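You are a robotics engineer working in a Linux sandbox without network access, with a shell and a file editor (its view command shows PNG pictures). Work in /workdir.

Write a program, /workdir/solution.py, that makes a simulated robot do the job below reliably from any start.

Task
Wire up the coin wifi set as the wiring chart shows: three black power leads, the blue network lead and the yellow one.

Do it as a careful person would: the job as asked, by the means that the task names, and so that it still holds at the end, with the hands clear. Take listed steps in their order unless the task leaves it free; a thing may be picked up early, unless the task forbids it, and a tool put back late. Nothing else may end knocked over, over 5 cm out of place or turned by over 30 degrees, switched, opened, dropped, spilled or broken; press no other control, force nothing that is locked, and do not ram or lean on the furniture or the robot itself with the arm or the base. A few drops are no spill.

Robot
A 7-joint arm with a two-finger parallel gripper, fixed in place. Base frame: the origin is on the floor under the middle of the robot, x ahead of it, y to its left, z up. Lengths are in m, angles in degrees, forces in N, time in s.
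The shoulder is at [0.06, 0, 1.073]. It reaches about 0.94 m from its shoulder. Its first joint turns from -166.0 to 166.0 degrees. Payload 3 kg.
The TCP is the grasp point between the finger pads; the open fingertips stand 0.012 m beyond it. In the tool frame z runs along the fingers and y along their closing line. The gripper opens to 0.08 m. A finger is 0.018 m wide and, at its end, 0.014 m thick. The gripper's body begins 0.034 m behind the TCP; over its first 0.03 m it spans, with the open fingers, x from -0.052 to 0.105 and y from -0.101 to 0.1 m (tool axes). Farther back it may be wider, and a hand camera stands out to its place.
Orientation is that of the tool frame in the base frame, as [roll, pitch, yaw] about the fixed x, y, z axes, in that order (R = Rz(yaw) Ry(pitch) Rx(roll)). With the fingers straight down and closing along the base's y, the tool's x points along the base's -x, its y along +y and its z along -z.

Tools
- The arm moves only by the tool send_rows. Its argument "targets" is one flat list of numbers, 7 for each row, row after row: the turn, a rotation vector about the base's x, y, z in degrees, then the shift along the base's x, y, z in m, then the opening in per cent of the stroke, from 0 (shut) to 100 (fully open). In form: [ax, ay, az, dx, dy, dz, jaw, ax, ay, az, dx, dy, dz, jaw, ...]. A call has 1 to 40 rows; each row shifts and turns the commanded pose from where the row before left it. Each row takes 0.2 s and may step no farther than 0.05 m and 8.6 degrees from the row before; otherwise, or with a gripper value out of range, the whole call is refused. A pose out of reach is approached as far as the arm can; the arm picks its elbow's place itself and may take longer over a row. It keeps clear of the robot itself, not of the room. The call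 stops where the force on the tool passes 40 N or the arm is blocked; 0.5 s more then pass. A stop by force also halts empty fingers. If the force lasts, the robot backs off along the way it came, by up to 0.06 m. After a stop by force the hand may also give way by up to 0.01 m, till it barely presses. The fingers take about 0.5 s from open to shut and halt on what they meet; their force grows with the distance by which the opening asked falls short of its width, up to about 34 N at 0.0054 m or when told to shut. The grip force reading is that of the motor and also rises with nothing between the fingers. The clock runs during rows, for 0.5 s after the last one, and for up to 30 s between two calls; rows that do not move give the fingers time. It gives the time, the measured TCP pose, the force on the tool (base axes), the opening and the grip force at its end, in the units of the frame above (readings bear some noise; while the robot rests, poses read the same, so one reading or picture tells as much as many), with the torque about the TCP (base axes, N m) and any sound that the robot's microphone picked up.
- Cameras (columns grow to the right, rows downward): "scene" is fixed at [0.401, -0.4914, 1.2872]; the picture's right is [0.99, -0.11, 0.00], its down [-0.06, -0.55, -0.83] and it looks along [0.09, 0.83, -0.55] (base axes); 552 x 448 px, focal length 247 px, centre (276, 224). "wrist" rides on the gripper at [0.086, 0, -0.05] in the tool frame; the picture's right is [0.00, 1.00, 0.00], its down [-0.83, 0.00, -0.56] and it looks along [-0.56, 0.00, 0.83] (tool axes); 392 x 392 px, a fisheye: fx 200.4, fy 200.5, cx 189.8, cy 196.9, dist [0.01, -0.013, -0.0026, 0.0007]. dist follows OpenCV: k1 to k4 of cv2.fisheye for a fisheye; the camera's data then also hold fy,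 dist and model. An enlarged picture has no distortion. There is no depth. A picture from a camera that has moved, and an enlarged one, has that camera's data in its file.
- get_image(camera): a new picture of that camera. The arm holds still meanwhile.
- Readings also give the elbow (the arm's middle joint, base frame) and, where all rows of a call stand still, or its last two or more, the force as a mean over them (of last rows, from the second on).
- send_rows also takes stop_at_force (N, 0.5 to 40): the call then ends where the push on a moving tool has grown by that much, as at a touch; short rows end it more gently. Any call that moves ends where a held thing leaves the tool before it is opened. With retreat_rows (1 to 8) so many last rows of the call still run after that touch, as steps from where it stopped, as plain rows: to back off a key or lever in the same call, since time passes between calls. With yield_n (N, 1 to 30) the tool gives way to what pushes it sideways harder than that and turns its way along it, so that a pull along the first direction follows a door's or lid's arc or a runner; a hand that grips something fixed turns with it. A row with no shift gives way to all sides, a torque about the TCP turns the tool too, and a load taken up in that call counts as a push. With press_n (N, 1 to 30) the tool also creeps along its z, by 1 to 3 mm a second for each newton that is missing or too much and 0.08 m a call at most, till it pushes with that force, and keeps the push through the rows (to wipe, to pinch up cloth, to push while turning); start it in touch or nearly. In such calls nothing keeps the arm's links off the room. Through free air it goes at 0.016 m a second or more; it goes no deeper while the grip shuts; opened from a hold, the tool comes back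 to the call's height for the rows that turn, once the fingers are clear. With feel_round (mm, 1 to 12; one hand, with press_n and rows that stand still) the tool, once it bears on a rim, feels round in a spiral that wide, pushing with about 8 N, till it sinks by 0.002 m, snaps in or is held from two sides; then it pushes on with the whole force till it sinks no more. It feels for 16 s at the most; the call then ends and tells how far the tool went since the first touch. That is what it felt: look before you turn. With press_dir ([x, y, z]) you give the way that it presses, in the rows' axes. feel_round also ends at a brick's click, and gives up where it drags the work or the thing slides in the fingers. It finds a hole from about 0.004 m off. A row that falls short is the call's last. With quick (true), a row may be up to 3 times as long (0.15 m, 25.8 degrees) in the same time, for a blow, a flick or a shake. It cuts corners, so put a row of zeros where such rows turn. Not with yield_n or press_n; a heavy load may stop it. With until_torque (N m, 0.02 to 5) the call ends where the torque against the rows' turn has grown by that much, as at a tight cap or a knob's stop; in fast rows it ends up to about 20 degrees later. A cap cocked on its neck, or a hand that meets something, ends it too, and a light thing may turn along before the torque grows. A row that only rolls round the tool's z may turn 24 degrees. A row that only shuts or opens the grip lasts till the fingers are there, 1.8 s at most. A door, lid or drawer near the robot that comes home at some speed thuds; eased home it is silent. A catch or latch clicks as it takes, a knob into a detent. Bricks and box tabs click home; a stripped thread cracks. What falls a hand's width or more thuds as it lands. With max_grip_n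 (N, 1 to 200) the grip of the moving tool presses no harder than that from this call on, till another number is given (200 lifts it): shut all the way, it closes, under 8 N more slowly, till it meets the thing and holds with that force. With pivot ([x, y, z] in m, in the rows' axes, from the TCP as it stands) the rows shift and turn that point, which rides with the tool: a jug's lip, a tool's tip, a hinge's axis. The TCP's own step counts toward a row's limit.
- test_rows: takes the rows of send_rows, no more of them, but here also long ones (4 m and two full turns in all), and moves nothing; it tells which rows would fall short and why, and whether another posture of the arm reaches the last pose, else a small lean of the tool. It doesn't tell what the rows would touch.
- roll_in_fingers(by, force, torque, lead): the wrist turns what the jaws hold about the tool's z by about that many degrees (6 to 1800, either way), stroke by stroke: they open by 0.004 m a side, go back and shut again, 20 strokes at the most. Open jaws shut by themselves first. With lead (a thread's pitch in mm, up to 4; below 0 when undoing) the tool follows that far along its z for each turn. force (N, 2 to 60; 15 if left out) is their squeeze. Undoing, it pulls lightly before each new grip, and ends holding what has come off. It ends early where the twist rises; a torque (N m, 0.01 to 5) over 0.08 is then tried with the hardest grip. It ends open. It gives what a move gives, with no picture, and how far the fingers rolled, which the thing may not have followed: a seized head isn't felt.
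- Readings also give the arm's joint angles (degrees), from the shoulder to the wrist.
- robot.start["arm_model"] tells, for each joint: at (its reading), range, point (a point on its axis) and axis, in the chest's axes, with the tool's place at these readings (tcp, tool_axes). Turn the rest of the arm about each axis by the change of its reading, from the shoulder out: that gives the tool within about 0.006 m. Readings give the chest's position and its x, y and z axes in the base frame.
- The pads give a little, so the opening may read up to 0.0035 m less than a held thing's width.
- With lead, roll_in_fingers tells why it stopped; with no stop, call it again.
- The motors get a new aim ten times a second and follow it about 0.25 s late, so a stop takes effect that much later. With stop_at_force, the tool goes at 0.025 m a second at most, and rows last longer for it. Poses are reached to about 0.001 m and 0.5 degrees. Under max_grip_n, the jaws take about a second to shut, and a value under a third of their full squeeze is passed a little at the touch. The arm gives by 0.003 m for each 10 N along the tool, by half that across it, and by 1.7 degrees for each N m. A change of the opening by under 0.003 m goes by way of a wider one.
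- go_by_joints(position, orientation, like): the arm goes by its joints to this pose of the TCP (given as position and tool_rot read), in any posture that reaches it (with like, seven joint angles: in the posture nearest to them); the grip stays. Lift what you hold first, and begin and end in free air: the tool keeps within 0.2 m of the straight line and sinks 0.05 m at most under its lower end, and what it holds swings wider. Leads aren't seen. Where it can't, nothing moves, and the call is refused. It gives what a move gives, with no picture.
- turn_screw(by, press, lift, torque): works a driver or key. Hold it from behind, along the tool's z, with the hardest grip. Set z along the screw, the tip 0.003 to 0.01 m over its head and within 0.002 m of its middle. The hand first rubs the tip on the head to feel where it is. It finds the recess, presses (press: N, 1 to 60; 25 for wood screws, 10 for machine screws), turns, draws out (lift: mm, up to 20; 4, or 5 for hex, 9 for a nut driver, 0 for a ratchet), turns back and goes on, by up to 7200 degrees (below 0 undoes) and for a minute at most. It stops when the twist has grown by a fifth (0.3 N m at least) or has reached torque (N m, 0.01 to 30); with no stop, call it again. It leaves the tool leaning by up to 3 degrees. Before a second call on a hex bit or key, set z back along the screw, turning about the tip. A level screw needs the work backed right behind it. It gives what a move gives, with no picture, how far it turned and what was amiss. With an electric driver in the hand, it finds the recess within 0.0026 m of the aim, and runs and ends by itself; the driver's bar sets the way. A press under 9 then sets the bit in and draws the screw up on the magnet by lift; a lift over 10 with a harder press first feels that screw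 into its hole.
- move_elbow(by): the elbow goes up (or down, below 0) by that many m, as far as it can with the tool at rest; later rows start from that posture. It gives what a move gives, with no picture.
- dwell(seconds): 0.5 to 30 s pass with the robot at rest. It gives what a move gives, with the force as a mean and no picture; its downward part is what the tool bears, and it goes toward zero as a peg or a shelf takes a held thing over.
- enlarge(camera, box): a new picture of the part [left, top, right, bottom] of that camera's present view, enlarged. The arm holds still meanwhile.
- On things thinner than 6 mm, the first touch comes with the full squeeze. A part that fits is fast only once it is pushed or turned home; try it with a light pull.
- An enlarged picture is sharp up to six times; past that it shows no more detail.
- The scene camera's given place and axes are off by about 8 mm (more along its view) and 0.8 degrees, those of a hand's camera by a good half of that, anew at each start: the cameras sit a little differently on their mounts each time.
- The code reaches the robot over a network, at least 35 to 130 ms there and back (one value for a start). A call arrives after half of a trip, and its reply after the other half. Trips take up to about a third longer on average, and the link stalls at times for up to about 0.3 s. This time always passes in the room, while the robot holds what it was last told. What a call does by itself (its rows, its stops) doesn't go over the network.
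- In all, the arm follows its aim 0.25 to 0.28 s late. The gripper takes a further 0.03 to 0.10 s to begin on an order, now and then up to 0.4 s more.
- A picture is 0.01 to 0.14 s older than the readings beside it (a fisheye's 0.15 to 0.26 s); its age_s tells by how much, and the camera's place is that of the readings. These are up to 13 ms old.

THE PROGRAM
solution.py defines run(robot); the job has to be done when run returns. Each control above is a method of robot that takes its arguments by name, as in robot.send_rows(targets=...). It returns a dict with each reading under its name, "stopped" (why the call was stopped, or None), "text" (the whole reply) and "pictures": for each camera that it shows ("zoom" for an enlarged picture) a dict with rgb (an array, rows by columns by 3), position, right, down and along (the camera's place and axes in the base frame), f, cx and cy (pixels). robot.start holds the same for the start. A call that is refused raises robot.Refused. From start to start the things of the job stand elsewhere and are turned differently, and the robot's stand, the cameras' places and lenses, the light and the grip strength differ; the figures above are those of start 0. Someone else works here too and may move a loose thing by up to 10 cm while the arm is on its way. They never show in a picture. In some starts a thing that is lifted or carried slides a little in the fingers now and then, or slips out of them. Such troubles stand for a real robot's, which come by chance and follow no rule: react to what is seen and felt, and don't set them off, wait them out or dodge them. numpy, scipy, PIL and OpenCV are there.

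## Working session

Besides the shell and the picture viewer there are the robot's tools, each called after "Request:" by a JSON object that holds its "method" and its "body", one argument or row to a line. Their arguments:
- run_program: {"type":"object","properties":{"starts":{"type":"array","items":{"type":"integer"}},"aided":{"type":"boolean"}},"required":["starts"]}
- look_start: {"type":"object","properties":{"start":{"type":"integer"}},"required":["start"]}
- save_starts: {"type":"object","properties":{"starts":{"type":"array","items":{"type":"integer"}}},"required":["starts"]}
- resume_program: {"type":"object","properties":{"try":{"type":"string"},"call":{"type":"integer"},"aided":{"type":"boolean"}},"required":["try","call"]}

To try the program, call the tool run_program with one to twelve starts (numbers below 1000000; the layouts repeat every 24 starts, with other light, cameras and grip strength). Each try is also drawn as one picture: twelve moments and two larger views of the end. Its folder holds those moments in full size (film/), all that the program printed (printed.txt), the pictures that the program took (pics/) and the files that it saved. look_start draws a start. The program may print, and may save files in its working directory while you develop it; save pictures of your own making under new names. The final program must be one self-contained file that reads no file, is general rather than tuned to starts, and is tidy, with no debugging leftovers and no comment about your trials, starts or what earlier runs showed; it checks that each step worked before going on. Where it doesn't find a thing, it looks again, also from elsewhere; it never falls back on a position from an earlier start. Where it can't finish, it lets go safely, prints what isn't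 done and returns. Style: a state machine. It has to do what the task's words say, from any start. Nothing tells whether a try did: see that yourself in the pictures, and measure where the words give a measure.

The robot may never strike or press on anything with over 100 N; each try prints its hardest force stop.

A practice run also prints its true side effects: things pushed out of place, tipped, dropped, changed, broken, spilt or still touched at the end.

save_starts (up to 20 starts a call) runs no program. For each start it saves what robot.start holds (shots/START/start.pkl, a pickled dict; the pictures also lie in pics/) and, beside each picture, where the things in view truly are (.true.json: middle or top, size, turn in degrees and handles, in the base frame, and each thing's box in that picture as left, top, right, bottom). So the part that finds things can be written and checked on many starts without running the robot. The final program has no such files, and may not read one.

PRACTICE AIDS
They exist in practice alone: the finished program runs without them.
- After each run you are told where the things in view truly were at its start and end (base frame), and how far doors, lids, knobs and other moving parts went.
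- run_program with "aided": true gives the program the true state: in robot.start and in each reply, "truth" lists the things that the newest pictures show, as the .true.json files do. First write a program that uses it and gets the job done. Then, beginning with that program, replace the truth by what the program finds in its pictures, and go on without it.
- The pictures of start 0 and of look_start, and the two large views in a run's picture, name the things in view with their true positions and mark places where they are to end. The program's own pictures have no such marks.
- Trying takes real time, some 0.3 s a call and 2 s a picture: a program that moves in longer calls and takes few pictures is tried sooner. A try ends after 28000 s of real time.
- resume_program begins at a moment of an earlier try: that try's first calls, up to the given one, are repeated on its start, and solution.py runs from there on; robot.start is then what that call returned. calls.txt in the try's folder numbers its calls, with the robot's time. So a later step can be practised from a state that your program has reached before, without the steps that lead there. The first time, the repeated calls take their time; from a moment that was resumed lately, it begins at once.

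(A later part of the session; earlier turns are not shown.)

```bash
cd /workdir && cat src/a_base.py src/b_coarse.py src/c_arm.py
```

```text
"""Wire up the coin wifi set: three power leads and two network leads, ten plugs in all."""
import itertools

import cv2
import numpy as np
from scipy import ndimage
from scipy.optimize import least_squares, minimize
from scipy.spatial import cKDTree
from scipy.spatial.transform import Rotation as Rot

UP = np.array([0.0, 0.0, 1.0])
TABLE_Z = 0.74


# ---------------------------------------------------------------- geometry

def unit(v):
    v = np.asarray(v, float)
    return v / (np.linalg.norm(v, axis=-1, keepdims=True) + 1e-12)


def wrap(deg):
    return (deg + 180.0) % 360.0 - 180.0


def ramp(x, zero, one):
    return np.clip((x - zero) / (one - zero), 0, 1)


def heading(deg):
    return np.array([np.cos(np.radians(deg)), np.sin(np.radians(deg)), 0.0])


def bearing(v):
    return float(np.degrees(np.arctan2(v[1], v[0])))


def turn(axis, deg):
    return Rot.from_rotvec(unit(axis) * deg, degrees=True).as_matrix()


def hand_axes(yaw, pitch=0.0, roll=0.0):
    """Fingers down, camera behind and looking along yaw; pitch leans the hand back, roll to the right."""
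    return turn(UP, yaw) @ turn([1, 0, 0], roll) @ turn([0, 1, 0], -pitch) @ np.diag([-1.0, 1.0, -1.0])


class Frame:
    """An upright frame on the table: x into the devices' faces, y to the left, z up."""

    def __init__(self, origin, yaw):
        self.o, self.yaw, self.R = np.array(origin, float), float(yaw), turn(UP, yaw)

    def world(self, p):
        return np.asarray(p, float) @ self.R.T + self.o

    def local(self, p):
        return (np.asarray(p, float) - self.o) @ self.R


class View:
    """A picture with its camera model."""

    def __init__(self, pic, mount=None):
        self.pic, self.rgb = pic, np.ascontiguousarray(pic["rgb"], dtype=np.uint8)
        self.f, self.cx, self.cy = pic["f"], pic["cx"], pic["cy"]
        self.fy = pic.get("fy", self.f)
        self.k = pic["dist"] if pic.get("model") == "fisheye" else None
        u, _, vt = np.linalg.svd(np.array([pic["right"], pic["down"], pic["along"]], float).T)
        self.given = np.array(pic["position"], float), u @ vt
        self.remount(np.zeros(6) if mount is None else mount)

    def remount(self, mount):
        """Correct the camera's place by a shift and a turn in its own axes."""
        p, R = self.given
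        self.p, self.R = p + R @ mount[:3], R @ Rot.from_rotvec(mount[3:6]).as_matrix()
        return self

    def _bend(self, t):
        return 1 + self.k[0] * t ** 2 + self.k[1] * t ** 4 + self.k[2] * t ** 6 + self.k[3] * t ** 8

    def pixel(self, points):
        q = (np.asarray(points, float) - self.p) @ self.R
        if self.k is None:
            s = 1 / np.maximum(q[..., 2], 1e-4)
        else:
            r = np.hypot(q[..., 0], q[..., 1]) + 1e-12
            t = np.minimum(np.arctan2(r, q[..., 2]), 1.7)
            s = t * self._bend(t) / r
        return np.stack([self.f * s * q[..., 0] + self.cx, self.fy * s * q[..., 1] + self.cy], -1)

    def ray(self, uv):
        uv = np.asarray(uv, float)
        x, y = (uv[..., 0] - self.cx) / self.f, (uv[..., 1] - self.cy) / self.fy
        z = np.ones_like(x)
        if self.k is not None:
            t = r = np.hypot(x, y) + 1e-12
            for _ in range(6):
                t = r / self._bend(t)
            x, y, z = np.sin(t) * x / r, np.sin(t) * y / r, np.cos(t)
        return unit(np.stack([x, y, z], -1) @ self.R.T)

    def on_plane(self, uv, point, normal=UP):
        r = self.ray(uv)
        return self.p + r * (((np.asarray(point) - self.p) @ normal) / (r @ normal))[..., None]

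    def sample(self, points, image=None):
        """Picture values at a 2-D grid of points."""
        uv = (self.pixel(points) - 0.5).clip(-50, 3000).astype(np.float32)
        return cv2.remap(self.rgb if image is None else image, uv[..., 0], uv[..., 1], cv2.INTER_LINEAR)

    def hull(self, points, mask, value=1):
        """Paint the outline of a convex body into mask."""
        uv = (self.pixel(points).clip(-2000, 2000) * 8 - 4).astype(np.int32)
        cv2.fillConvexPoly(mask, cv2.convexHull(uv), value, shift=3)
        return mask


def box_edges(x0, x1, y0, y1, z0, z1, n=4):
    c = np.array([[x, y, z] for x in (x0, x1) for y in (y0, y1) for z in (z0, z1)])
    return np.vstack([np.linspace(c[i], c[j], n) for i in range(8) for j in range(i) if i ^ j in (1, 2, 4)])


# ---------------------------------------------------------------- finding the row of devices

def blue_mask(rgb):
    a = rgb.astype(float)
    return (a[..., 2] > 1.5 * a[..., 0] + 8) & (a[..., 2] > 1.18 * a[..., 1])


def clear_pixels(view):
    """Pixels that show the room, not the lens's rim or the open hand."""
    v, u = np.mgrid[:view.rgb.shape[0], :view.rgb.shape[1]]
    if view.k is None:
        return np.ones(u.shape, bool)
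    side = abs(u - view.cx)
    return (np.hypot(u - view.cx, v - view.cy) < 205) & (v < 335) & ~((v > 245) & (side > 62) & (v > 130 + side))


def find_row(views):
    """Rough frame of the row from the outlines of the blue coin timer and the black hub, with its misfit."""
    timer = [box_edges(0, 0.16, -0.092, 0.092, 0, 0.055), box_edges(0.06, 0.16, -0.092, 0.092, 0.055, 0.26)]
    hub, apron = box_edges(0, 0.08, 0.16, 0.29, 0, 0.055), box_edges(-0.2, -0.01, -0.15, 0.3, 0, 0)
    seen = []
    for view in views:
        m = cv2.morphologyEx(blue_mask(view.rgb).astype(np.uint8), cv2.MORPH_CLOSE, np.ones((5, 5)))
        n, label, stats, middle = cv2.connectedComponentsWithStats(cv2.morphologyEx(m, cv2.MORPH_OPEN, np.ones((5, 5))))
        if n < 2 or stats[1:, 4].max() < 300:
            continue
        k = 1 + stats[1:, 4].argmax()
        a, clear = view.rgb.astype(float), clear_pixels(view)
        grey = a.mean(2)
        level = np.percentile(grey[clear], 85)
        wood = (a[..., 1] > 1.12 * a[..., 2]) & (grey > 0.6 * level)
        blue = ndimage.binary_fill_holes(label == k)
        seen.append((view, clear, blue & clear, (grey < 0.45 * level) & ~blue, wood, middle[k]))
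    if not seen:
        return None, 9.0

    def misfit(q):
        frame, total = Frame([q[0], q[1], TABLE_Z], q[2]), 0.0
        for view, clear, blue, dark, wood, _ in seen:
            def outline(*bodies):
                m = np.zeros(clear.shape, np.uint8)
                for body in bodies:
                    view.hull(frame.world(body), m)
                return m.view(bool) & clear
            t = outline(*timer)
            total += 1 - np.count_nonzero(t & blue) / max(1, np.count_nonzero(t | blue))
            for body, expected in ((hub, dark), (apron, wood)):
                m = outline(body) & ~t
                total += 0.4 * (np.count_nonzero(m & ~expected) + 50) / (np.count_nonzero(m) + 100)
        return total / len(seen)

    c = seen[0][0].on_plane(seen[0][5], [0, 0, TABLE_Z + 0.11])
    steps = (-0.08, -0.04, 0.0, 0.04, 0.08)
    guesses = [np.r_[(c - 0.09 * heading(a))[:2] + [dx, dy], a]
               for a in bearing(c) + np.arange(-75, 76, 15) for dx in steps for dy in steps]
    spread = np.vstack([np.zeros(3), np.diag([0.02, 0.02, 10.0])])
    best = min((minimize(misfit, g, method="Nelder-Mead", options=dict(initial_simplex=g + spread, maxfev=120))
                for g in sorted(guesses, key=misfit)[:4]), key=lambda r: r.fun)
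    return Frame([best.x[0], best.x[1], TABLE_Z], best.x[2]), best.fun


# ---------------------------------------------------------------- the arm

CAMERA = np.array([0.086, 0.0, -0.05])      # in the tool frame
SHOULDER = np.array([0.06, 0.0, 1.073])
WRIST = 0.207, 0.088                        # from the TCP back along the fingers, and from there towards the shoulder
SPAN = 0.706                                # from the shoulder to the wrist, with the elbow still a little bent
STROKE = 0.08


class Arm:
    """Moves the hand to poses given as a place and (yaw, pitch, roll) in its frame, and takes pictures."""

    def __init__(self, robot):
        self.robot, self.mount, self.opening, self.heard = robot, np.zeros(6), STROKE, ""
        self.frame, self.angles = Frame(np.zeros(3), 0), np.zeros(3)
        self.note(robot.start)

    def note(self, reply):
        self.reply, self.gap, self.stopped = reply, reply["finger_gap"], reply.get("stopped")
        self.heard += str(reply.get("heard", ""))
        self.work_in(self.frame)

    def work_in(self, frame):
        self.frame, self.p = frame, frame.local(self.reply["position"])
        self.R = frame.R.T @ Rot.from_euler("xyz", self.reply["tool_rot"], degrees=True).as_matrix()
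        self.force = np.array(self.reply.get("mean force", self.reply["contact_force"])) @ frame.R
        yaw, roll, pitch = Rot.from_matrix(self.R @ np.diag([-1.0, 1.0, -1.0])).as_euler("ZXY", degrees=True)
        self.angles = np.array([self.angles[0] + wrap(yaw - self.angles[0]), -pitch, roll])

    def wrist_middle(self, p):
        """The yaw in the middle of those that the hand can take at p."""
        return bearing(self.frame.world([p[0], p[1], 0]) - SHOULDER) + 33 - self.frame.yaw

    def wrist_yaw(self, p, yaw):
        """The turn count of yaw that lies within the wrist's range at p."""
        return self.wrist_middle(p) + wrap(yaw - self.wrist_middle(p))

    def strain(self, p, yaw):
        """From 0 to 1: how near yaw is to the end of the wrist's range at p."""
        return ramp(abs(wrap(yaw - self.wrist_middle(p))), 150, 180)

    def reaches(self, p, angles):
        along = hand_axes(*angles)[:, 2]
        out = p - WRIST[0] * along - self.frame.local(SHOULDER)
        return np.linalg.norm(out - WRIST[1] * unit(out - (out @ along) * along)) < SPAN

    def relax(self):
        """Bring the elbow back up, in free air, if a far turn of the hand has swung it aside."""
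        if abs(self.reply["joint angles"][2]) > 20:
            way = bearing(self.frame.world(self.p) - SHOULDER)
            like = [way, 0, 0, 100, 0, 100, wrap(way - self.angles[0] - self.frame.yaw)]
            try:
                self.note(self.robot.go_by_joints(position=self.reply["position"], orientation=self.reply["tool_rot"], like=like))
            except self.robot.Refused:
                pass

    def rows(self, stops, step=0.035, spin=7.5):
        """Rows that lead through the stops, each a place and its angles."""
        p, angles, out = self.p, self.angles, []
        for q, b in stops:
            q, b = np.array(q, float), angles if b is None else np.array(b, float)
            n = int(np.ceil(max(np.linalg.norm(q - p) / step, np.linalg.norm(b - angles) / spin, 1)))
            axes = [hand_axes(*a) for a in np.linspace(angles, b, n + 1)]
            out += [np.r_[Rot.from_matrix(R1 @ R0.T).as_rotvec(degrees=True), (q - p) / n]
                    for R0, R1 in zip(axes, axes[1:])]
            p, angles = q, b
        return out

    def send(self, rows, **options):
        """Run rows; False if they were stopped."""
        rows = (np.reshape(rows, (-1, 2, 3)) @ self.frame.R.T).reshape(-1, 6)
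        rows = np.c_[rows, np.full(len(rows), 100 * self.opening / STROKE)]
        for k in range(0, len(rows), 20):
            self.note(self.robot.send_rows(targets=rows[k:k + 20].ravel().tolist(), **options))
            if self.stopped:
                return False
        return True

    def move(self, p, angles=None, step=0.035, spin=7.5, **options):
        return self.send(self.rows([(p, angles)], step, spin), **options)

    def settle(self, p, angles, tolerance=0.0005):
        """Take out what is left of the error after a move."""
        for _ in range(4):
            if np.linalg.norm(p - self.p) < tolerance and abs(angles - self.angles).max() < 0.6:
                break
            if not self.move(p, angles, step=0.004):
                return False
        return True

    def press(self, way, force, rows, **options):
        """Creep along way until the hand pushes with that force."""
        return self.send(np.zeros((rows, 6)), press_n=force, press_dir=(self.frame.R @ way).tolist(), **options)

    def grip(self, opening, force=200):
        self.opening = opening
        self.send(np.zeros((2, 6)), max_grip_n=force)

    def rest(self, seconds=0.5):
        self.note(self.robot.dwell(seconds=seconds))

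    def look(self):
        self.rest()
        return View(self.robot.get_image(camera="wrist")["pictures"]["wrist"], self.mount)

    def zoom(self, wide, points):
        """An enlarged picture of the smallest square of the wide view that holds the points."""
        def window(rays):
            q = unit(rays).reshape(-1, 3) @ wide.R
            q = q[:, :2] / np.maximum(q[:, 2:], 0.2)
            return np.r_[(q.min(0) + q.max(0)) / 2, np.ptp(q, axis=0).max()]

        points, corners = self.frame.world(points), np.array([[-1, -1], [1, -1], [-1, 1], [1, 1]])
        wanted, middle = window(points - wide.p), wide.pixel(points).reshape(-1, 2).mean(0)
        q = least_squares(lambda q: window(wide.ray(q[:2] + q[2] * corners)) - wanted, np.r_[middle, 15]).x
        size = np.array(wide.rgb.shape[1::-1])
        box = np.round(q[:2].clip(10, size - 10) + max(q[2], 10) * corners[[0, 3]]).clip(0, size)
        return View(self.robot.enlarge(camera="wrist", box=box.astype(int).ravel().tolist())["pictures"]["zoom"], self.mount)
```

```bash
cd /workdir && cat src/d_sockets.py src/e_sheet.py
```

```text
# ---------------------------------------------------------------- sockets

# The set, left to right: each socket's kind and its place along the row.
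SOCKETS = {
    "modem 9 V": ("power", 0.450), "modem LAN": ("net", 0.390),
    "hub 5 V": ("power", 0.275), "hub 24 V": ("power", 0.225), "hub 9 V": ("power", 0.175),
    "timer 5 V": ("power", 0.060), "timer NET IN": ("net", 0.0), "timer NET OUT": ("net", -0.060),
    "aerial LAN": ("net", -0.177), "aerial 24 V": ("power", -0.233),
}
SOCKET_Z = 0.025
HOLE = {"power": (0.0033, 0.0033), "net": (0.0066, 0.0046)}      # half width and half height


def hole_outline(kind):
    """Points on a hole's edge with their outward normals, side by side in four equal groups."""
    a, b = HOLE[kind]
    if kind == "power":
        t = np.radians(np.arange(32) * 11.25 - 39.375)
        normals = np.c_[np.cos(t), np.sin(t)]
        return normals * a, normals
    normals = np.repeat([[1.0, 0], [0, 1], [-1, 0], [0, -1]], 8, axis=0)
    along = np.tile(np.linspace(-0.75, 0.75, 8), 4)[:, None] * normals[:, ::-1]
    return (normals + along) * [a, b], normals


def face_picture(view, row, centre, half, res):
    """Log brightness of the face plane round centre (row frame): columns run along y, rows along z."""
    ny, nz = int(half[0] / res), int(half[1] / res)
    y, z = np.meshgrid(np.arange(-ny, ny + 1) * res, np.arange(-nz, nz + 1) * res)
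    light = view.rgb[..., :2].astype(np.float32) @ np.float32([0.7, 0.3])
    return view.sample(row.world(centre + np.stack([0 * y, y, z], -1)), light), np.array([ny, nz])


def hole_response(face, kind, res):
    """How well a dark hole with a lighter rim fits at each pixel, judged by its weakest side."""
    g = cv2.GaussianBlur(np.log(face + 12), (0, 0), 0.0003 / res)
    gy, gz = (cv2.Sobel(g, cv2.CV_32F, *d, scale=0.000125 / res) for d in ((1, 0), (0, 1)))
    points, normals = hole_outline(kind)
    sides, r = [], int(0.008 / res)
    for side in np.arange(32).reshape(4, 8):
        slope = normals[side].mean(0)
        kernel = np.zeros((2 * r + 1, 2 * r + 1), np.float32)
        np.add.at(kernel, tuple(np.round(points[side] / res + r).astype(int).T[::-1]), 1 / 8)
        edge = cv2.filter2D(float(slope[0]) * gy + float(slope[1]) * gz, -1, kernel)
        sides.append(cv2.dilate(edge, np.ones((3, 3))))
    return 0.75 * np.min(sides, axis=0) + 0.25 * np.mean(sides, axis=0)


def centre_hole(view, row, centre, kind):
    """The hole's middle on the face plane from its edge, to a fraction of a pixel; None if no edge fits."""
    res = 0.0001
    face, mid = face_picture(view, row, centre, (0.010, 0.008), res)
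    face = cv2.GaussianBlur(face, (0, 0), 1.5)
    points, normals = hole_outline(kind)
    t = np.arange(-14, 15) * res
    at = (points[:, None] + normals[:, None] * t[:, None]) / res + mid
    slope = np.gradient(ndimage.map_coordinates(face, [at[..., 1], at[..., 0]], order=1), axis=1)
    weight = np.maximum(slope - 0.6 * slope.max(1, keepdims=True), 0) + 1e-9
    edge = (weight * t).sum(1) / weight.sum(1)
    A = np.c_[normals, normals ** 2]
    fit = least_squares(lambda q: (A @ q - edge) / 0.00015, np.zeros(4), loss="cauchy", x_scale=0.001)
    if np.mean(abs(fit.fun) < 2) < 0.75:
        return None
    return centre + np.r_[0, fit.x[:2]]


def find_sockets(view, row, expected, reach):
    """Pixels of the sockets of one device, each within reach of its expected place (row frame)."""
    res, maps = 0.0004, {}
    for name, centre in expected.items():
        face, mid = face_picture(view, row, centre, (reach + 0.012, reach + 0.010), res)
        maps[name] = hole_response(face, SOCKETS[name][0], res)
    total = sum(np.sqrt(cv2.dilate(m, np.ones((11, 11))).clip(0, 0.6)) for m in maps.values())
    y, z = np.meshgrid(np.arange(total.shape[1]) - mid[0], np.arange(total.shape[0]) - mid[1])
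    total[np.maximum(abs(y), abs(z)) > reach / res] = 0
    best = np.unravel_index(cv2.GaussianBlur(total, (0, 0), 2).argmax(), total.shape)
    found = {}
    for name, m in maps.items():
        m = np.where(np.hypot(y - y[best], z - z[best]) < 0.005 / res, cv2.GaussianBlur(m, (0, 0), 1), 0)
        k = np.unravel_index(m.argmax(), m.shape)
        centre = expected[name] + np.array([0, y[k], z[k]]) * res
        for _ in range(2):
            if centre is not None:
                centre = centre_hole(view, row, centre, SOCKETS[name][0])
        if m[k] > 0.06 and centre is not None:
            found[name] = view.pixel(row.world(centre))
    return found


def socket_place(name):
    return np.array([0.0, SOCKETS[name][1], SOCKET_Z])


def adjust(sightings, row):
    """Row frame and camera mount that best explain the sockets' pixels; also the misses in mm."""
    def misses(q):
        frame, out = Frame(row.o + q[6:9], row.yaw + np.degrees(q[9])), []
        for view, name, uv in sightings:
            p = frame.world(socket_place(name))
            out.append((view.remount(q).pixel(p) - uv) / view.f * np.linalg.norm(p - view.p) * 1000)
        return frame, np.ravel(out)

    def residuals(q):
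        frame, miss = misses(q)
        return np.r_[miss / 0.2, q[:3] / 0.005, q[3:6] / 0.01, (frame.o[2] - TABLE_Z) / 0.005]

    q = least_squares(residuals, np.zeros(10), loss="soft_l1", x_scale=0.001).x
    frame, miss = misses(q)
    return frame, q[:6], np.linalg.norm(miss.reshape(-1, 2), axis=1)


# ---------------------------------------------------------------- the table seen from above

TABLE_EDGE = -0.30      # the table's front edge in the row frame
CABLE_Z, PLUG_Z = 0.002, 0.006


def over_wood(rgb, table, res):
    """A picture of the table divided by the bare wood's own colour and shading."""
    a = rgb.astype(np.float32) + 3
    small = cv2.resize(np.dstack([a, table.astype(np.float32)]), None, fx=0.25, fy=0.25, interpolation=cv2.INTER_AREA)
    light, tint, wood = np.log(small[..., 1]), np.log(small[..., 1:3] / small[..., :1]), small[..., 3] > 0.99
    if wood.any():
        wood &= light > np.percentile(light[wood], 70) - 0.5
        wood &= abs(tint - np.median(tint[wood], axis=0)).max(2) < 0.10
    small *= (cv2.erode(wood.astype(np.float32), np.ones((3, 3))) + 1e-4 * wood)[..., None]
    small = cv2.GaussianBlur(small, (0, 0), 0.002 / res) + 0.02 * cv2.GaussianBlur(small, (0, 0), 0.008 / res)
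    small += 1e-4 * small.mean((0, 1)) + 1e-12
    return a / cv2.resize(small[..., :3] / small[..., 3:], a.shape[1::-1])


class Sheet:
    """Enlarged pictures from one place, laid on the table in the row frame and sorted by colour."""

    def __init__(self, views, row, lo, hi, res):
        self.lo, self.res, self.eye = np.array(lo, float), res, row.local(views[0].p)
        self.shape = tuple(int(n) for n in np.ceil((np.array(hi) - lo) / res))
        x = self.lo[0] + np.arange(self.shape[0])[:, None] * res
        table = ((x > TABLE_EDGE + 0.003) & (x < -0.001)).astype(np.float32)
        total, weight = np.zeros(self.shape + (3,), np.float32), np.zeros(self.shape, np.float32)
        for view in views:
            lens = np.array([[view.f, 0, view.cx - 0.5], [0, view.fy, view.cy - 0.5], [0, 0, 1]])
            H = lens @ view.R.T @ np.c_[row.R[:, 1] * res, row.R[:, 0] * res, row.world([*lo, CABLE_Z]) - view.p]
            fade = np.outer(*(ramp(np.minimum(np.arange(n), np.arange(n)[::-1]), 1, 25) for n in view.rgb.shape[:2]))
            rgb, inside = (cv2.warpPerspective(image, H, self.shape[::-1], flags=cv2.INTER_LINEAR | cv2.WARP_INVERSE_MAP)
                           for image in (view.rgb, fade.astype(np.float32)))
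            inside *= table
            left, top, width, height = cv2.boundingRect((inside > 0).view(np.uint8))
            if min(width, height) > 24:
                part = np.s_[top:top + height, left:left + width]
                total[part] += inside[part][..., None] * over_wood(rgb[part], inside[part] > 0, res)
                weight[part] += inside[part]
        self.seen = (weight > 0).astype(np.float32)
        r, g, b = cv2.split((total + 1e-9) / (weight[..., None] + 1e-9))
        cool, warm = ramp(b / r, 1.7, 2.3), (r + g) / 2 - b
        blue, yellow = ramp(b - r, 0.1, 0.5) * cool, ramp(warm, 0.15, 0.55)
        dark, grey = ramp(g, 0.8, 0.45), ramp(b / r, 1.02, 1.22)
        plain = 1 - np.maximum(cool, ramp(warm, 0.1, 0.3))
        black = np.maximum(dark * (0.35 + 0.65 * grey), ramp(b / r, 1.15, 1.3) * ramp(r, 0.9, 0.6)) * plain
        self.ink = {"black": black, "blue": blue, "yellow": yellow}
        self.signed = {name: (ink - 0.5) * self.seen for name, ink in self.ink.items()}
        self.metal = np.maximum(grey * ramp(b, 0.45, 0.7), ramp(np.minimum(r, b), 1.1, 1.3)) * (1 - yellow)
        self.by_blue = cv2.dilate(blue, self.disc(0.02))        # here shadows on the wood are tinted and look like things
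        sheen = self.by_blue * ramp(cv2.erode(g, self.disc(0.0015)), 0.35, 0.45)
        self.thing = np.maximum(np.maximum(black, self.metal) * (1 - sheen), np.maximum(blue, yellow))

    def disc(self, size):
        return cv2.getStructuringElement(cv2.MORPH_ELLIPSE, (int(size / self.res) | 1,) * 2)

    def place(self, index):
        return self.lo + np.asarray(index) * self.res

    def flat(self, points):
        """Where points in the room show on the sheet (x, y)."""
        points = np.asarray(points, float)
        return self.eye[:2] + (points - self.eye)[..., :2] * (self.eye[2] - CABLE_Z) / (self.eye[2] - points[..., 2:])

    def lift(self, xy, z):
        """The point at height z that shows at xy."""
        return np.r_[self.eye[:2] + (xy - self.eye[:2]) * (self.eye[2] - z) / (self.eye[2] - CABLE_Z), z]

    def at(self, layer, xy):
        """Values of a layer at a 2-D grid of places."""
        k = ((xy - self.lo) / self.res).astype(np.float32)
        return cv2.remap(layer, k[..., 1], k[..., 0], cv2.INTER_LINEAR)


# ---------------------------------------------------------------- plugs

def barrel(x0, r0, x1, r1):
    t = np.arange(12) * np.pi / 6
    return np.vstack([np.c_[np.full(12, x), r * np.cos(t), r * np.sin(t)] for x, r in ((x0, r0), (x1, r1))])


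def block(x0, x1, y, z):
    return box_edges(x0, x1, -y, y, -z, z, n=2)


# Each kind's tip, body and boot about the plug's middle, with x towards the tip.
SHAPES = {
    "power": (barrel(0.0135, 0.0027, 0.022, 0.0025), barrel(-0.0135, 0.006, 0.0135, 0.006),
              barrel(-0.023, 0.003, -0.0135, 0.0044)),
    "net": (block(0.013, 0.025, 0.0058, 0.004), block(-0.013, 0.013, 0.0073, 0.0056),
            barrel(-0.023, 0.003, -0.013, 0.0044)),
}
KIND = {"black": "power", "blue": "net", "yellow": "net"}
HALF_WIDTH = {"power": 0.006, "net": 0.0075}


class Plug:
    """A plug's middle and the way that its tip points, in the row frame."""

    def __init__(self, colour, p, yaw, score=0.0):
        self.colour, self.kind, self.p, self.yaw, self.score = colour, KIND[colour], np.array(p, float), wrap(yaw), score

    def parts(self):
        return [self.p + shape @ turn(UP, self.yaw).T for shape in SHAPES[self.kind]]

    def axis(self, back=0.013, ahead=0.013):
        return self.p + np.linspace(-back, ahead, 9)[:, None] * heading(self.yaw)

    def rear(self):
        return self.p - 0.023 * heading(self.yaw)

    def offset(self, other):
        """How far the ends of two plugs lie from each other."""
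        return np.linalg.norm(self.axis() - other.axis(), axis=1).max()


def stencil(sheet, plug):
    """Masks of a plug's tip, its coloured part and the rim round it as the sheet shows them, along its own axes."""
    half = np.round(np.array([0.036, 0.019]) / sheet.res).astype(int)
    masks = []
    for part in plug.parts():
        k = (sheet.flat(part) - sheet.flat(plug.p)) @ turn(UP, plug.yaw)[:2, :2] / sheet.res + half
        fine = np.zeros(3 * (2 * half + 1), np.uint8)
        cv2.fillConvexPoly(fine, cv2.convexHull(np.round(3 * k[:, ::-1] + 1).astype(np.int32)), 1)
        masks.append(cv2.resize(fine.astype(np.float32), None, fx=1 / 3, fy=1 / 3, interpolation=cv2.INTER_AREA))
    tip, body, boot = masks
    solid = np.maximum(body, boot)
    away = cv2.distanceTransform((np.maximum(solid, tip) < 0.5).astype(np.uint8), cv2.DIST_L2, 3) * sheet.res
    u, v = (np.indices(tip.shape) - half[:, None, None]) * sheet.res
    rim = (away < 0.0035) * (1 - np.maximum(solid, tip)) * (u > u[boot > 0.5].min() + 0.001)
    return tip * (1 - solid), solid, rim.astype(np.float32), u, v


def fit_plug(sheet, plug, reach=0.008, swing=18):
    """The plug moved to where its outline fits the sheet best, with a score from 0 to about 1."""
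    for shift, angles in ((reach, np.arange(-swing, swing + 1, 6)), (0.003, np.arange(-4, 5, 1.0))):
        tip, solid, rim, u, v = stencil(sheet, plug)
        middle, n = sheet.flat(plug.p), int(shift / sheet.res)
        grid = (np.dstack(np.indices(np.add(tip.shape, 2 * n))) - np.array(tip.shape) // 2 - n) * sheet.res
        fits = []
        for angle in angles:
            xy = middle + grid @ turn(UP, plug.yaw + angle)[:2, :2].T
            fit = cv2.matchTemplate(sheet.at(sheet.signed[plug.colour], xy), solid - 0.9 * rim, cv2.TM_CCORR) / solid.sum()
            if plug.kind == "power":
                fit += 0.2 * cv2.matchTemplate(sheet.at(sheet.metal, xy), tip / tip.sum(), cv2.TM_CCORR)
            fits.append(fit)
        fits = np.array(fits)
        weight = np.maximum(fits - fits.max() + 0.01, 0)
        a, i, j = ndimage.center_of_mass(weight)
        yaw = plug.yaw + np.interp(a, np.arange(len(angles)), angles)
        middle = middle + turn(UP, yaw)[:2, :2] @ (np.array([i, j]) - n) * sheet.res
        plug = Plug(plug.colour, sheet.lift(middle, plug.p[2]), yaw)
    xy = middle + np.dstack([u, v]) @ turn(UP, plug.yaw)[:2, :2].T
    colour, metal, seen = (sheet.at(layer, xy) for layer in (sheet.ink[plug.colour], sheet.metal, sheet.seen))

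    def share(layer, mask):
        return float((layer * mask).sum() / ((mask * (0.2 + 0.8 * seen)).sum() + 1e-6))

    flanks = [share(colour, solid * (side * v > 0.003) * (end * u > 0)) for side in (-1, 1) for end in (-1, 1)]
    plug.score = (0.6 * share(colour, solid) + 0.4 * np.sort(flanks)[:2].mean() - 0.4 * share(colour, rim)
                  - 0.3 * share(colour, rim * (u > 0.014)) + 0.5 * min(share(metal, tip), 0.4)
                  - 0.6 * (1 - share(colour, solid * (u < -0.017))) - 0.1)
    return plug


def find_plugs(sheet, colour, count, taken=()):
    """Up to count loose plugs of a colour, the clearest first; taken are plugs already known."""
    step = 0.002 / sheet.res
    ink = cv2.resize(sheet.ink[colour], None, fx=1 / step, fy=1 / step, interpolation=cv2.INTER_AREA)
    grid, width = (np.dstack(np.indices((17, 17))) - 8) * 0.002, HALF_WIDTH[KIND[colour]]
    best, way = np.zeros_like(ink), np.zeros_like(ink)
    for yaw in range(0, 180, 15):
        u, v = abs(grid @ turn(UP, yaw)[:2, :2]).transpose(2, 0, 1)
        core = ramp(u, 0.014, 0.012) * ramp(v, width + 0.0005, width - 0.0015)
        rim = ramp(u, 0.014, 0.012) * ramp(abs(v - width - 0.003), 0.003, 0.001)
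        fit = cv2.filter2D(ink, -1, (core / core.sum() - 0.5 * rim / rim.sum()).astype(np.float32))
        way[fit > best], best = yaw, np.maximum(best, fit)
    peaks = np.argwhere((best == cv2.dilate(best, np.ones((5, 5)))) & (best > 0.4))
    fits = []
    for i, j in sorted(peaks, key=lambda k: -best[tuple(k)])[:2 * count + len(taken) + 4]:
        p = sheet.lift(sheet.place((np.array([i, j]) + 0.5) * step), PLUG_Z)
        fits += [fit_plug(sheet, Plug(colour, p, way[i, j] + flip)) for flip in (0, 180)]
    found = []
    for plug in sorted(fits, key=lambda f: -f.score):
        others = [sheet.flat(other.axis(0.02, 0.016)) for other in (*taken, *found)]
        if plug.score > 0.35 and all(cKDTree(o).query(sheet.flat(plug.axis(0.008, 0.008)))[0].min() > 0.007 for o in others):
            found.append(plug)
    return found[:count]
```

```bash
cd /workdir && cat src/f_cables.py src/g_plan.py
```

```text
# ---------------------------------------------------------------- following cables

CABLE_LENGTH = {"black": 0.555, "blue": 0.535, "yellow": 0.358}      # from boot to boot
PLUG_LENGTH = 0.048
STRIDE = 0.003


def cable_costs(sheet, colour, plugs):
    """What it costs to follow a cable across each spot: nothing on it, a little where it may be hidden."""
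    own = cv2.GaussianBlur(sheet.ink[colour], (0, 0), 0.001 / sheet.res)
    cover = np.max([ink for name, ink in sheet.ink.items() if name != colour], axis=0)
    bodies = np.zeros(sheet.shape, np.float32)
    for plug in plugs:
        for part in plug.parts()[:2]:
            k = (sheet.flat(part) - sheet.lo) / sheet.res
            cv2.fillConvexPoly(bodies, cv2.convexHull(np.round(k[:, ::-1]).astype(np.int32)), 1)
    cover = cv2.dilate(np.maximum(cover, bodies), np.ones((3, 3)))
    return np.minimum(3 * ramp(own * (1 - bodies), 0.8, 0.0) ** 2, 3 - 2.4 * cover)


def follow(sheet, costs, colour, plug, others):
    """Follow the cable from a plug along all its likely ways.

    Gives the best (cost, path) to each of the other plugs, the (cost, path) of ways that leave the picture,
    and the path as far as the cable shows clearly.
    """
    turns = np.radians([-28, -16, -8, -3, 0, 3, 8, 16, 28])
    bend = 1.5 * abs(turns) + 7 * turns ** 2
    mouths = np.array([sheet.flat(other.rear()) for other in others]).reshape(-1, 2)
    inward = np.radians([other.yaw for other in others])
    xy = sheet.flat(plug.rear()) + np.array([[0, 0], [1, 0], [-1, 0], [0, 1], [0, -1]]) * 0.0015
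    way, cost = np.full(5, np.radians(plug.yaw + 180)), np.zeros(5)
    trail, joins, exits, clearest = [], {}, {}, (np.inf,)

    def path(step, k):
        points = []
        for places, parents in trail[step::-1]:
            points.append(places[k])
            k = parents[k]
        return np.array(points[::-1])

    for step in range(int(1.2 * CABLE_LENGTH[colour] / STRIDE)):
        parent = np.repeat(np.arange(len(way)), len(turns))
        way, cost = (way[:, None] + turns).ravel(), (cost[:, None] + bend).ravel()
        xy = xy[parent] + STRIDE * np.c_[np.cos(way), np.sin(way)]
        k = tuple(np.clip(np.round((xy - sheet.lo) / sheet.res).astype(int), 0, np.array(sheet.shape) - 1).T)
        cost = cost + costs[k]
        order = np.argsort(cost)
        order = order[cost[order] < cost.min() + 14]
        cells = np.floor(np.c_[xy / 0.0012, way % (2 * np.pi) / 0.14])[order] @ [1e7, 1e3, 1]
        keep = order[np.sort(np.unique(cells, return_index=True)[1])][:900]
        gone = (sheet.seen[k] == 0)[keep] | (xy[keep] < sheet.lo).any(1) | (xy[keep] > sheet.place(sheet.shape)).any(1)
        xy, way, cost = xy[keep], way[keep], cost[keep]
        trail.append((xy, parent[keep]))
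        if step * STRIDE < CABLE_LENGTH[colour]:
            clearest = min(clearest, (cost[0] - 0.4 * step, step, 0))
        for i in np.flatnonzero(gone)[:20]:
            spot = tuple(np.round(xy[i] / 0.01))
            if cost[i] < exits.get(spot, (np.inf,))[0]:
                exits[spot] = cost[i], step, i
        miss = np.linalg.norm(xy[:, None] - mouths, axis=2)
        total = cost[:, None] + (miss / 0.003) ** 2 + 14 * (1 - np.cos(way[:, None] - inward))
        total += min((((step + 1) * STRIDE - CABLE_LENGTH[colour]) / 0.014) ** 2, 12)
        for j, i in enumerate(total.argmin(0)):
            if miss[i, j] < 0.006 and total[i, j] < joins.get(j, (np.inf,))[0]:
                joins[j] = total[i, j], step, i
        cost = np.where(gone, np.inf, cost)
        if cost.min() > 90:
            break
    return ({j: (c, path(step, i)) for j, (c, step, i) in joins.items()},
            [(c, path(step, i)) for c, step, i in sorted(exits.values())[:6]], path(*clearest[1:]))


def course(sheet, plug, mate, plugs):
    """Points along a lead from a plug's tip on. Where that plug wasn't found, the lead is followed from its mate."""
    start = plug or mate
    joins, _, path = follow(sheet, cable_costs(sheet, start.colour, plugs), start.colour, start, [mate] if plug and mate else [])
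    if joins and joins[0][0] < 45:
        path = joins[0][1]
    elif plug and len(path) > 7:
        ways = unit(path[3:] - path[:-3])
        path = path[:3 + np.r_[(ways[3:] * ways[:-3]).sum(1) < 0.78, True].argmax()]
    if plug:
        way, unseen = heading(plug.yaw)[:2], 0.0
    else:
        path = path[::-1]
        way, unseen = unit(path[0] - path[:6][-1]), CABLE_LENGTH[mate.colour] - len(path) * STRIDE
    return np.vstack([path[0] + np.arange(PLUG_LENGTH + unseen, 0, -STRIDE)[:, None] * way, path])


def link_costs(sheet, ends, plugs):
    """For each two black plugs, how unlikely it looks that one cable joins them."""
    costs, links = cable_costs(sheet, "black", plugs), np.full((6, 6), 32.0)
    traced = [follow(sheet, costs, "black", end, ends) for end in ends]
    for i, j in itertools.combinations(range(len(ends)), 2):
        ways = [50.0] + [traced[a][0][b][0] for a, b in ((i, j), (j, i)) if b in traced[a][0]]
        for (cost_a, a), (cost_b, b) in itertools.product(traced[i][1], traced[j][1]):
            apart = np.linalg.norm(a[-1] - b[-1])
            if apart > 0.003 and (len(a) + len(b)) * STRIDE + apart < CABLE_LENGTH["black"] + 0.02:
                ways.append(cost_a + cost_b + 14 + 20 * apart)
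        links[i, j] = links[j, i] = min(ways)
    return links


class Pairing:
    """Which of the six black plugs share a lead, judged from the cables and from how the plugs have moved."""

    ORDERS = np.array(list(itertools.permutations(range(6))))
    WAYS = np.array([m for m in ORDERS if (m[m] == range(6)).all() and (m != range(6)).all()])

    def __init__(self):
        self.ends, self.handled, self.cost = None, [], np.zeros(len(self.WAYS))

    def moved(self, plug, now):
        """The hand has taken this plug and left it as now (None: nobody knows where)."""
        for i, end in enumerate(self.ends or ()):
            if plug and end is plug:
                self.ends[i] = now
                self.handled.append(i)

    def update(self, sheet, plugs):
        """Match the plugs with those of the last look; where that leaves a doubt, follow the cables."""
        found = [plug for plug in plugs if plug.colour == "black"]
        ends = (found + [None] * 6)[:6]

        def apart(old, new):
            return np.array([[a.offset(b) if a and b else np.nan for b in new] for a in old])

        if self.ends is None:
            beside = np.nan_to_num(np.clip((apart(ends, ends) - 0.05) / 0.015, 0, 5), nan=3)
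            cost = beside[range(6), self.WAYS].sum(1) / 2
        else:
            shift, cost = apart(self.ends, ends), np.full(len(self.WAYS), np.inf)
            lost, fixed = np.moveaxis([[(bool(a) != bool(b), a in plugs and a is not b) for b in ends] for a in self.ends], 2, 0)
            dragged, disturbed = (np.nan_to_num((shift > 0.004) * np.minimum(base + shift / scale, top)) + (top - 1) * lost + 25 * fixed
                                  for base, scale, top in ((1, 0.08, 5), (3, 0.025, 9)))
            same = (self.WAYS[:, self.ORDERS][:, None] == self.ORDERS[:, self.WAYS].swapaxes(0, 1)).all(3)
            for k, way in enumerate(self.WAYS):
                move = np.where(np.isin(way, self.handled)[:, None], dragged, disturbed)
                total = self.cost[k] + move[range(6), self.ORDERS].sum(1)
                cost = np.minimum(cost, np.where(same[:, k], total, np.inf).min(1))
        if np.sort(cost)[1] < cost.min() + 12:
            seen = link_costs(sheet, found, plugs)[range(6), self.WAYS].sum(1) / 2
            cost = cost + np.maximum(seen - seen.min() - 3, 0)
        self.ends, self.handled, self.cost = ends, [], np.minimum(cost - cost.min(), 25)

    def pairs(self):
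        return [(self.ends[i], self.ends[j]) for i, j in enumerate(self.WAYS[self.cost.argmin()]) if i < j]


# ---------------------------------------------------------------- room for the hand

# What stands on the table, as x0, x1, y0, y1 and height in the row frame.
FIXTURES = np.array([
    [0.0, 0.10, 0.355, 0.485, 0.0555], [0.065, 0.10, 0.355, 0.485, 0.18],        # modem and its rods
    [0.0, 0.09, 0.145, 0.305, 0.0555],                                           # hub
    [0.0, 0.17, -0.095, 0.095, 0.0555], [0.06, 0.17, -0.095, 0.095, 0.28],       # timer and its tower
    [0.0, 0.10, -0.265, -0.145, 0.0555], [0.04, 0.09, -0.235, -0.175, 0.28],     # aerial and its mast
    [0.11, 0.50, -0.50, 0.80, 0.30],                                             # chart
])


def box_skin(x0, x1, y0, y1, z0, z1, step=0.012):
    ticks = [np.linspace(a, b, 2 + int((b - a) / step)) for a, b in ((x0, x1), (y0, y1), (z0, z1))]
    points = np.stack(np.meshgrid(*ticks), -1).reshape(-1, 3)
    return points[((points == points.min(0)) | (points == points.max(0))).any(1)]


HAND = np.vstack([box_skin(-0.022, 0.022, -0.101, 0.101, -0.05, -0.034),
                  box_skin(-0.033, 0.033, -0.101, 0.101, -0.10, -0.05, 0.02),
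                  box_skin(-0.052, -0.03, -0.04, 0.04, -0.11, -0.052, 0.02),
                  box_skin(0.03, 0.108, -0.03, 0.03, -0.11, -0.041, 0.02),
                  box_skin(-0.05, 0.05, -0.05, 0.05, -0.30, -0.10, 0.03)])
TIP_Z = 0.0122      # the fingertips in the tool frame


def fingertips(inner, outer):
    """Points on the ends of both fingers, from inner to outer away from the hand's middle."""
    x, y = np.meshgrid(np.linspace(-0.009, 0.009, 10), np.linspace(inner, outer, 2 + int((outer - inner) / 0.0015)))
    return np.vstack([np.c_[x.ravel(), side * y.ravel(), np.full(x.size, TIP_Z)] for side in (-1, 1)])


class Room:
    """How low the hand may go over the devices and the plugs in them."""

    def __init__(self, plugged):
        plugs = [[-0.040, 0, plug.p[1] - 0.007, plug.p[1] + 0.007, SOCKET_Z + 0.007] for plug in plugged]
        self.plugged = list(plugged)
        self.boxes = np.vstack([FIXTURES, *plugs]) + [-0.003, 0.003, -0.003, 0.003, 0.001]

    def lowest(self, xy, angles, opening):
        """The least height of the TCP at xy."""
        y = opening / 2 + np.array([[0, 0.007, 0.014], [0, 0.012, 0.024]])
        fingers = [[x, side * b, z] for x in (-0.0095, 0, 0.0095) for side in (-1, 1)
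                   for z, row in zip((TIP_Z, -0.012), y) for b in row]
        points = np.vstack([HAND, fingers]) @ hand_axes(*angles).T + [xy[0], xy[1], 0]
        floor = -points[:len(HAND), 2].min() + 0.015
        x, y, z = points[points[:, 0] > -0.045].T[..., None]
        x0, x1, y0, y1, top = self.boxes.T
        return np.max((top - z) * ((x > x0) & (x < x1) & (y > y0) & (y < y1)), initial=floor)

    def free(self, stops, opening):
        """Whether the straight ways between the stops keep clear."""
        for (p, a), (q, b) in zip(stops, stops[1:]):
            n = int(max(np.linalg.norm((q - p)[:2]) / 0.008, abs(b - a).max() / 4))
            for t in np.linspace(0, 1, n + 2)[1:-1] if n else ():
                at = p + t * (q - p)
                if at[2] < self.lowest(at, a + t * (b - a), opening) + 0.006:
                    return False
        return True

    def route(self, start, goal, opening, height, arch):
        """Stops from start to goal: straight if that is clear, else by way of the open table."""
        (p, a), (q, b) = ((np.array(place, float), np.array(angles, float)) for place, angles in (start, goal))
        for x, z in itertools.product((1.0, -0.09, -0.14), (height, 0.11, 0.2)):
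            over_p, over_q = (np.r_[s[:2], max(s[2], z)] for s in (p, q))
            out_p, out_q = (np.r_[min(s[0], x), s[1:]] for s in (over_p, over_q))
            rise = min(0.35 * np.linalg.norm(out_q - out_p), arch) * UP
            bow = [(out_p + t * (out_q - out_p) + rise, a + t * (b - a)) for t in (0.25, 0.75) if arch]
            stops = [(p, a), (over_p, a), (out_p, a), *bow, (out_q, b), (over_q, b), (q, b)]
            if self.free(stops, opening):
                break
        return [s for before, s in zip(stops, stops[1:]) if not all(map(np.allclose, before, s))] or [(q, b)]


# ---------------------------------------------------------------- choosing a grasp

DEEPEST = {"power": 0.0118, "net": 0.0140}      # how far past the TCP a plug's middle may lie and still hold
PINCH_COST = 4.2                                # a grasp more doubtful than this is worse than a pinch of the cable
GRIP_BACK = 0.002                               # the TCP goes this far behind the plug's middle


def relief(sheet, target, plugs):
    """Heights of what lies on the table round the target."""
    def paint(layer, xy, value):
        k = np.round((xy - sheet.lo) / sheet.res).astype(np.int32)
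        cv2.fillConvexPoly(layer, cv2.convexHull(k[:, ::-1].copy()), value)

    known, tall, disc = np.zeros(sheet.shape, np.uint8), np.zeros(sheet.shape, np.float32), sheet.disc
    for plug in plugs:
        for part in plug.parts():
            paint(known, sheet.flat(part), 1)
            if plug is not target and plug.p[2] < 0.015:
                paint(tall, part[:, :2], float(part[:, 2].max()))
    rest = (sheet.thing > 0.6) & (cv2.dilate(known, disc(0.003)) == 0)
    cables = cv2.morphologyEx(rest.view(np.uint8), cv2.MORPH_OPEN, disc(0.002))
    blots = ndimage.label(cables & (cv2.dilate(sheet.ink["blue"], disc(0.001)) < 0.4))[0]
    cables &= np.isin(blots, np.r_[0, blots[sheet.by_blue < 0.5]])
    heaps = cv2.morphologyEx(cables, cv2.MORPH_OPEN, disc(0.011))
    return cv2.dilate(np.maximum(tall, 0.0042 * cables + 0.007 * heaps).astype(np.float32), disc(0.002))


def highest(sheet, heights, xy, points):
    """The least height of the TCP at xy that keeps these points of the fingers off the things below."""
    return float((sheet.at(heights, (xy[:2] + points[:, :2])[None])[0].clip(0.0008) + 0.0002 - points[:, 2]).max())


def occupied(sheet, heights, xy, points):
    return sheet.at(heights, (xy[:2] + points[:, :2])[None]).max() > 0.003


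def lies_across(sheet, heights, plug, start, end):
    """Whether a cable comes up from both sides to this stretch of the plug's axis."""
    u, v = np.meshgrid(np.arange(start, end, 0.001), HALF_WIDTH[plug.kind] + np.array([0.002, 0.0035]))
    sides = (plug.p[:2] + np.dstack([u, side * v]) @ turn(UP, plug.yaw)[:2, :2].T for side in (-1, 1))
    return all(sheet.at(heights, side).max() > 0.003 for side in sides)


class Grasp:
    """A pose at which the fingers shut; the cost tells how doubtful that is, and top how high up they would still hold."""

    def __init__(self, cost, p, angles, opening, backwards=False, top=0.0):
        self.cost, self.p, self.angles, self.opening = cost, p, np.array(angles, float), opening
        self.backwards, self.top = backwards, max(top, p[2] + 0.0018)


def plan_grasp(sheet, heights, room, arm, plug, pitch):
    """The safest grasp of a plug with the hand leaning back so far, or None."""
    half, best = HALF_WIDTH[plug.kind], None
    rolls = (0, 4, -4, 8, -8, 12, -12) + ((17, -17) if plug.kind == "net" else ())
    covered = lies_across(sheet, heights, plug, -0.012, 0.024)
    for flip, roll, play, shift in itertools.product((0,) if pitch else (0, 180), rolls, (0.004, 0.0025), (0, 0.003, -0.004)):
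        cost = 8 * covered + flip / 45 + abs(roll) / 6 + 0.7 * (play < 0.003) + 60 * abs(shift)
        cost += arm.strain(plug.p, plug.yaw + flip)
        if best and cost >= best.cost:
            continue
        angles, opening = (plug.yaw + flip, pitch, roll), 2 * (half + play)
        R = hand_axes(*angles)
        p = plug.p + (shift - GRIP_BACK) * heading(plug.yaw) - 0.010 * R[:, 2]
        tips, top = fingertips(opening / 2, opening / 2 + 0.0135) @ R.T, plug.p[2] - DEEPEST[plug.kind] * R[2, 2]
        z = highest(sheet, heights, p, tips)
        if z <= top:
            z = max(z, room.lowest(p, angles, opening))
        if z <= top and arm.reaches(np.r_[p[:2], z], angles):
            cost += 400 * (z - 0.013) + 1.0 * occupied(sheet, heights, p, tips)
            cost += 8 * occupied(sheet, heights, p, fingertips(half + 0.002, opening / 2) @ R.T)
            if not best or cost < best.cost:
                best = Grasp(cost, np.r_[p[:2], z], angles, opening, flip > 0, top - 0.0005)
    return best


def pinch_at(sheet, heights, room, arm, colour, xy, yaw):
    """A grasp of the cable at xy, where it runs along yaw towards its plug; None if the fingers have no room."""
    along = xy + np.linspace(-0.009, 0.009, 7)[:, None] * heading(yaw)[:2]
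    if sheet.at(sheet.ink[colour], along[None]).min() < 0.5 or xy[0] < TABLE_EDGE + 0.012:
        return None
    if any(np.linalg.norm(xy - plug.rear()[:2] + [0.02, 0]) < 0.03 for plug in room.plugged):
        return None
    if occupied(sheet, heights, xy, fingertips(0.006, 0.022) @ hand_axes(yaw).T):
        return None
    flips = [flip for flip in (0, 180) if room.lowest(xy, (yaw + flip, 0, 0), 0.014) < TIP_Z]
    if not flips or not arm.reaches(np.r_[xy, TIP_Z], (yaw, 0, 0)):
        return None
    flip = min(flips, key=lambda flip: abs(wrap(yaw + flip - arm.wrist_middle(xy))))
    return Grasp(PINCH_COST, np.r_[xy, TIP_Z + 0.0006], (yaw + flip, 0, 0), 0.014, backwards=flip > 0)


def fit_cable(sheet, colour, xy, yaw):
    """The nearest place and yaw at which a cable runs through about xy."""
    along = np.linspace(-0.012, 0.012, 13)[:, None, None] * [1, 0] + np.linspace(-0.002, 0.002, 5)[:, None] * [0, 1]
    guesses = [(xy + side * heading(yaw + 90)[:2], yaw + swing)
               for side in np.arange(-0.01, 0.0101, 0.0005) for swing in range(-21, 22, 3)]
    fit = np.array([sheet.at(sheet.ink[colour], p + along @ turn(UP, a)[:2, :2].T).mean() for p, a in guesses])
    best = np.average([np.r_[p, a] for p, a in guesses], axis=0, weights=np.maximum(fit - fit.max() + 0.03, 0))
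    return best[:2], best[2]


# ---------------------------------------------------------------- where leads come to lie

class Leg:
    """Half of a lead, which lies folded in the middle, as it will run from a socket; the pull is how far the fold moves."""

    def __init__(self, ends, socket):
        self.fold, self.stub = fold(ends), stub(socket)
        self.pull = max(np.linalg.norm(self.fold - self.stub) - CABLE_LENGTH[ends[0].colour] / 2 + 0.045, 0)
        self.line = np.vstack([np.linspace(self.stub + [0.06, 0], self.stub, 8),
                               np.linspace(self.stub, self.fold + self.pull * unit(self.stub - self.fold), 30)])

    def covers(self, plug, cable=0.0):
        """From 0 to 1: how surely the leg comes to lie on a plug, or on that much of its cable."""
        return ramp(cKDTree(self.line).query(plug.axis(cable, 0)[:, :2])[0].min(), 0.045, 0.015)

    def swing(self, plug):
        return abs(wrap(bearing(plug.p[:2] - self.fold) - bearing(self.stub - self.fold)))


def stub(socket):
    """Where the cable from a socket comes down to the table."""
    return np.array([-0.08, SOCKETS[socket][1]])


def fold(ends):
    """About where a lead doubles back, going by its loose plugs."""
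    return np.mean([(plug.rear() - (CABLE_LENGTH[plug.colour] / 2 - 0.017) * heading(plug.yaw))[:2] for plug in ends], axis=0)


def plan_landing(sheet, heights, plug, pivot, radius, margin, tethers, others, shunned):
    """The plug as it would lie on a free place nearby, its cable swung about the pivot and kept off the other plugs.

    The margin is kept from the table's edge, and each tether is a point and how far from it the plug may lie.
    The score is the lower, the more awkward the place.
    """
    x, y = np.meshgrid(np.arange(-0.27, -0.105, 0.01), np.arange(-0.31, 0.58, 0.01))
    spots = np.c_[x.ravel(), y.ravel()]

    def distance(p):
        return np.linalg.norm(spots - p[:2], axis=1)

    body = spots + np.linspace(-0.025, 0.025, 5)[:, None, None] * unit(spots - pivot)
    space = cv2.distanceTransform(((heights < 0.001) & (sheet.seen > 0)).view(np.uint8), cv2.DIST_L2, 3) * sheet.res
    cost = 100 * np.maximum(0.035 - sheet.at(space, body).min(0), 0)
    cost += 50 * np.maximum(np.maximum(spots[:, 0] + 0.13, TABLE_EDGE + margin - spots[:, 0]), 0)
    cost += 3 * distance(plug.p) + 100 * np.maximum(0.04 - distance(plug.p), 0) + 12 * abs(distance(pivot) - radius)
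    cost += 3 * (1 - unit(spots - pivot) @ unit(plug.p[:2] - pivot)) * (1 if plug.kind == "net" else 0.4)
    for point, length in tethers:
        cost += 100 * np.maximum(distance(point) - length, 0)
    for other in others:
        cost += 1.5 * ramp(np.linalg.norm(np.linspace(pivot, spots, 20) - other.p[:2], axis=2).min(0), 0.035, 0.015)
    if len(shunned):
        cost += 2 * ramp(cKDTree(shunned).query(spots)[0], 0.06, 0.02)
    spot = spots[cost.argmin()]
    return Plug(plug.colour, np.r_[spot, PLUG_Z], bearing(spot - pivot), -cost.min())
```

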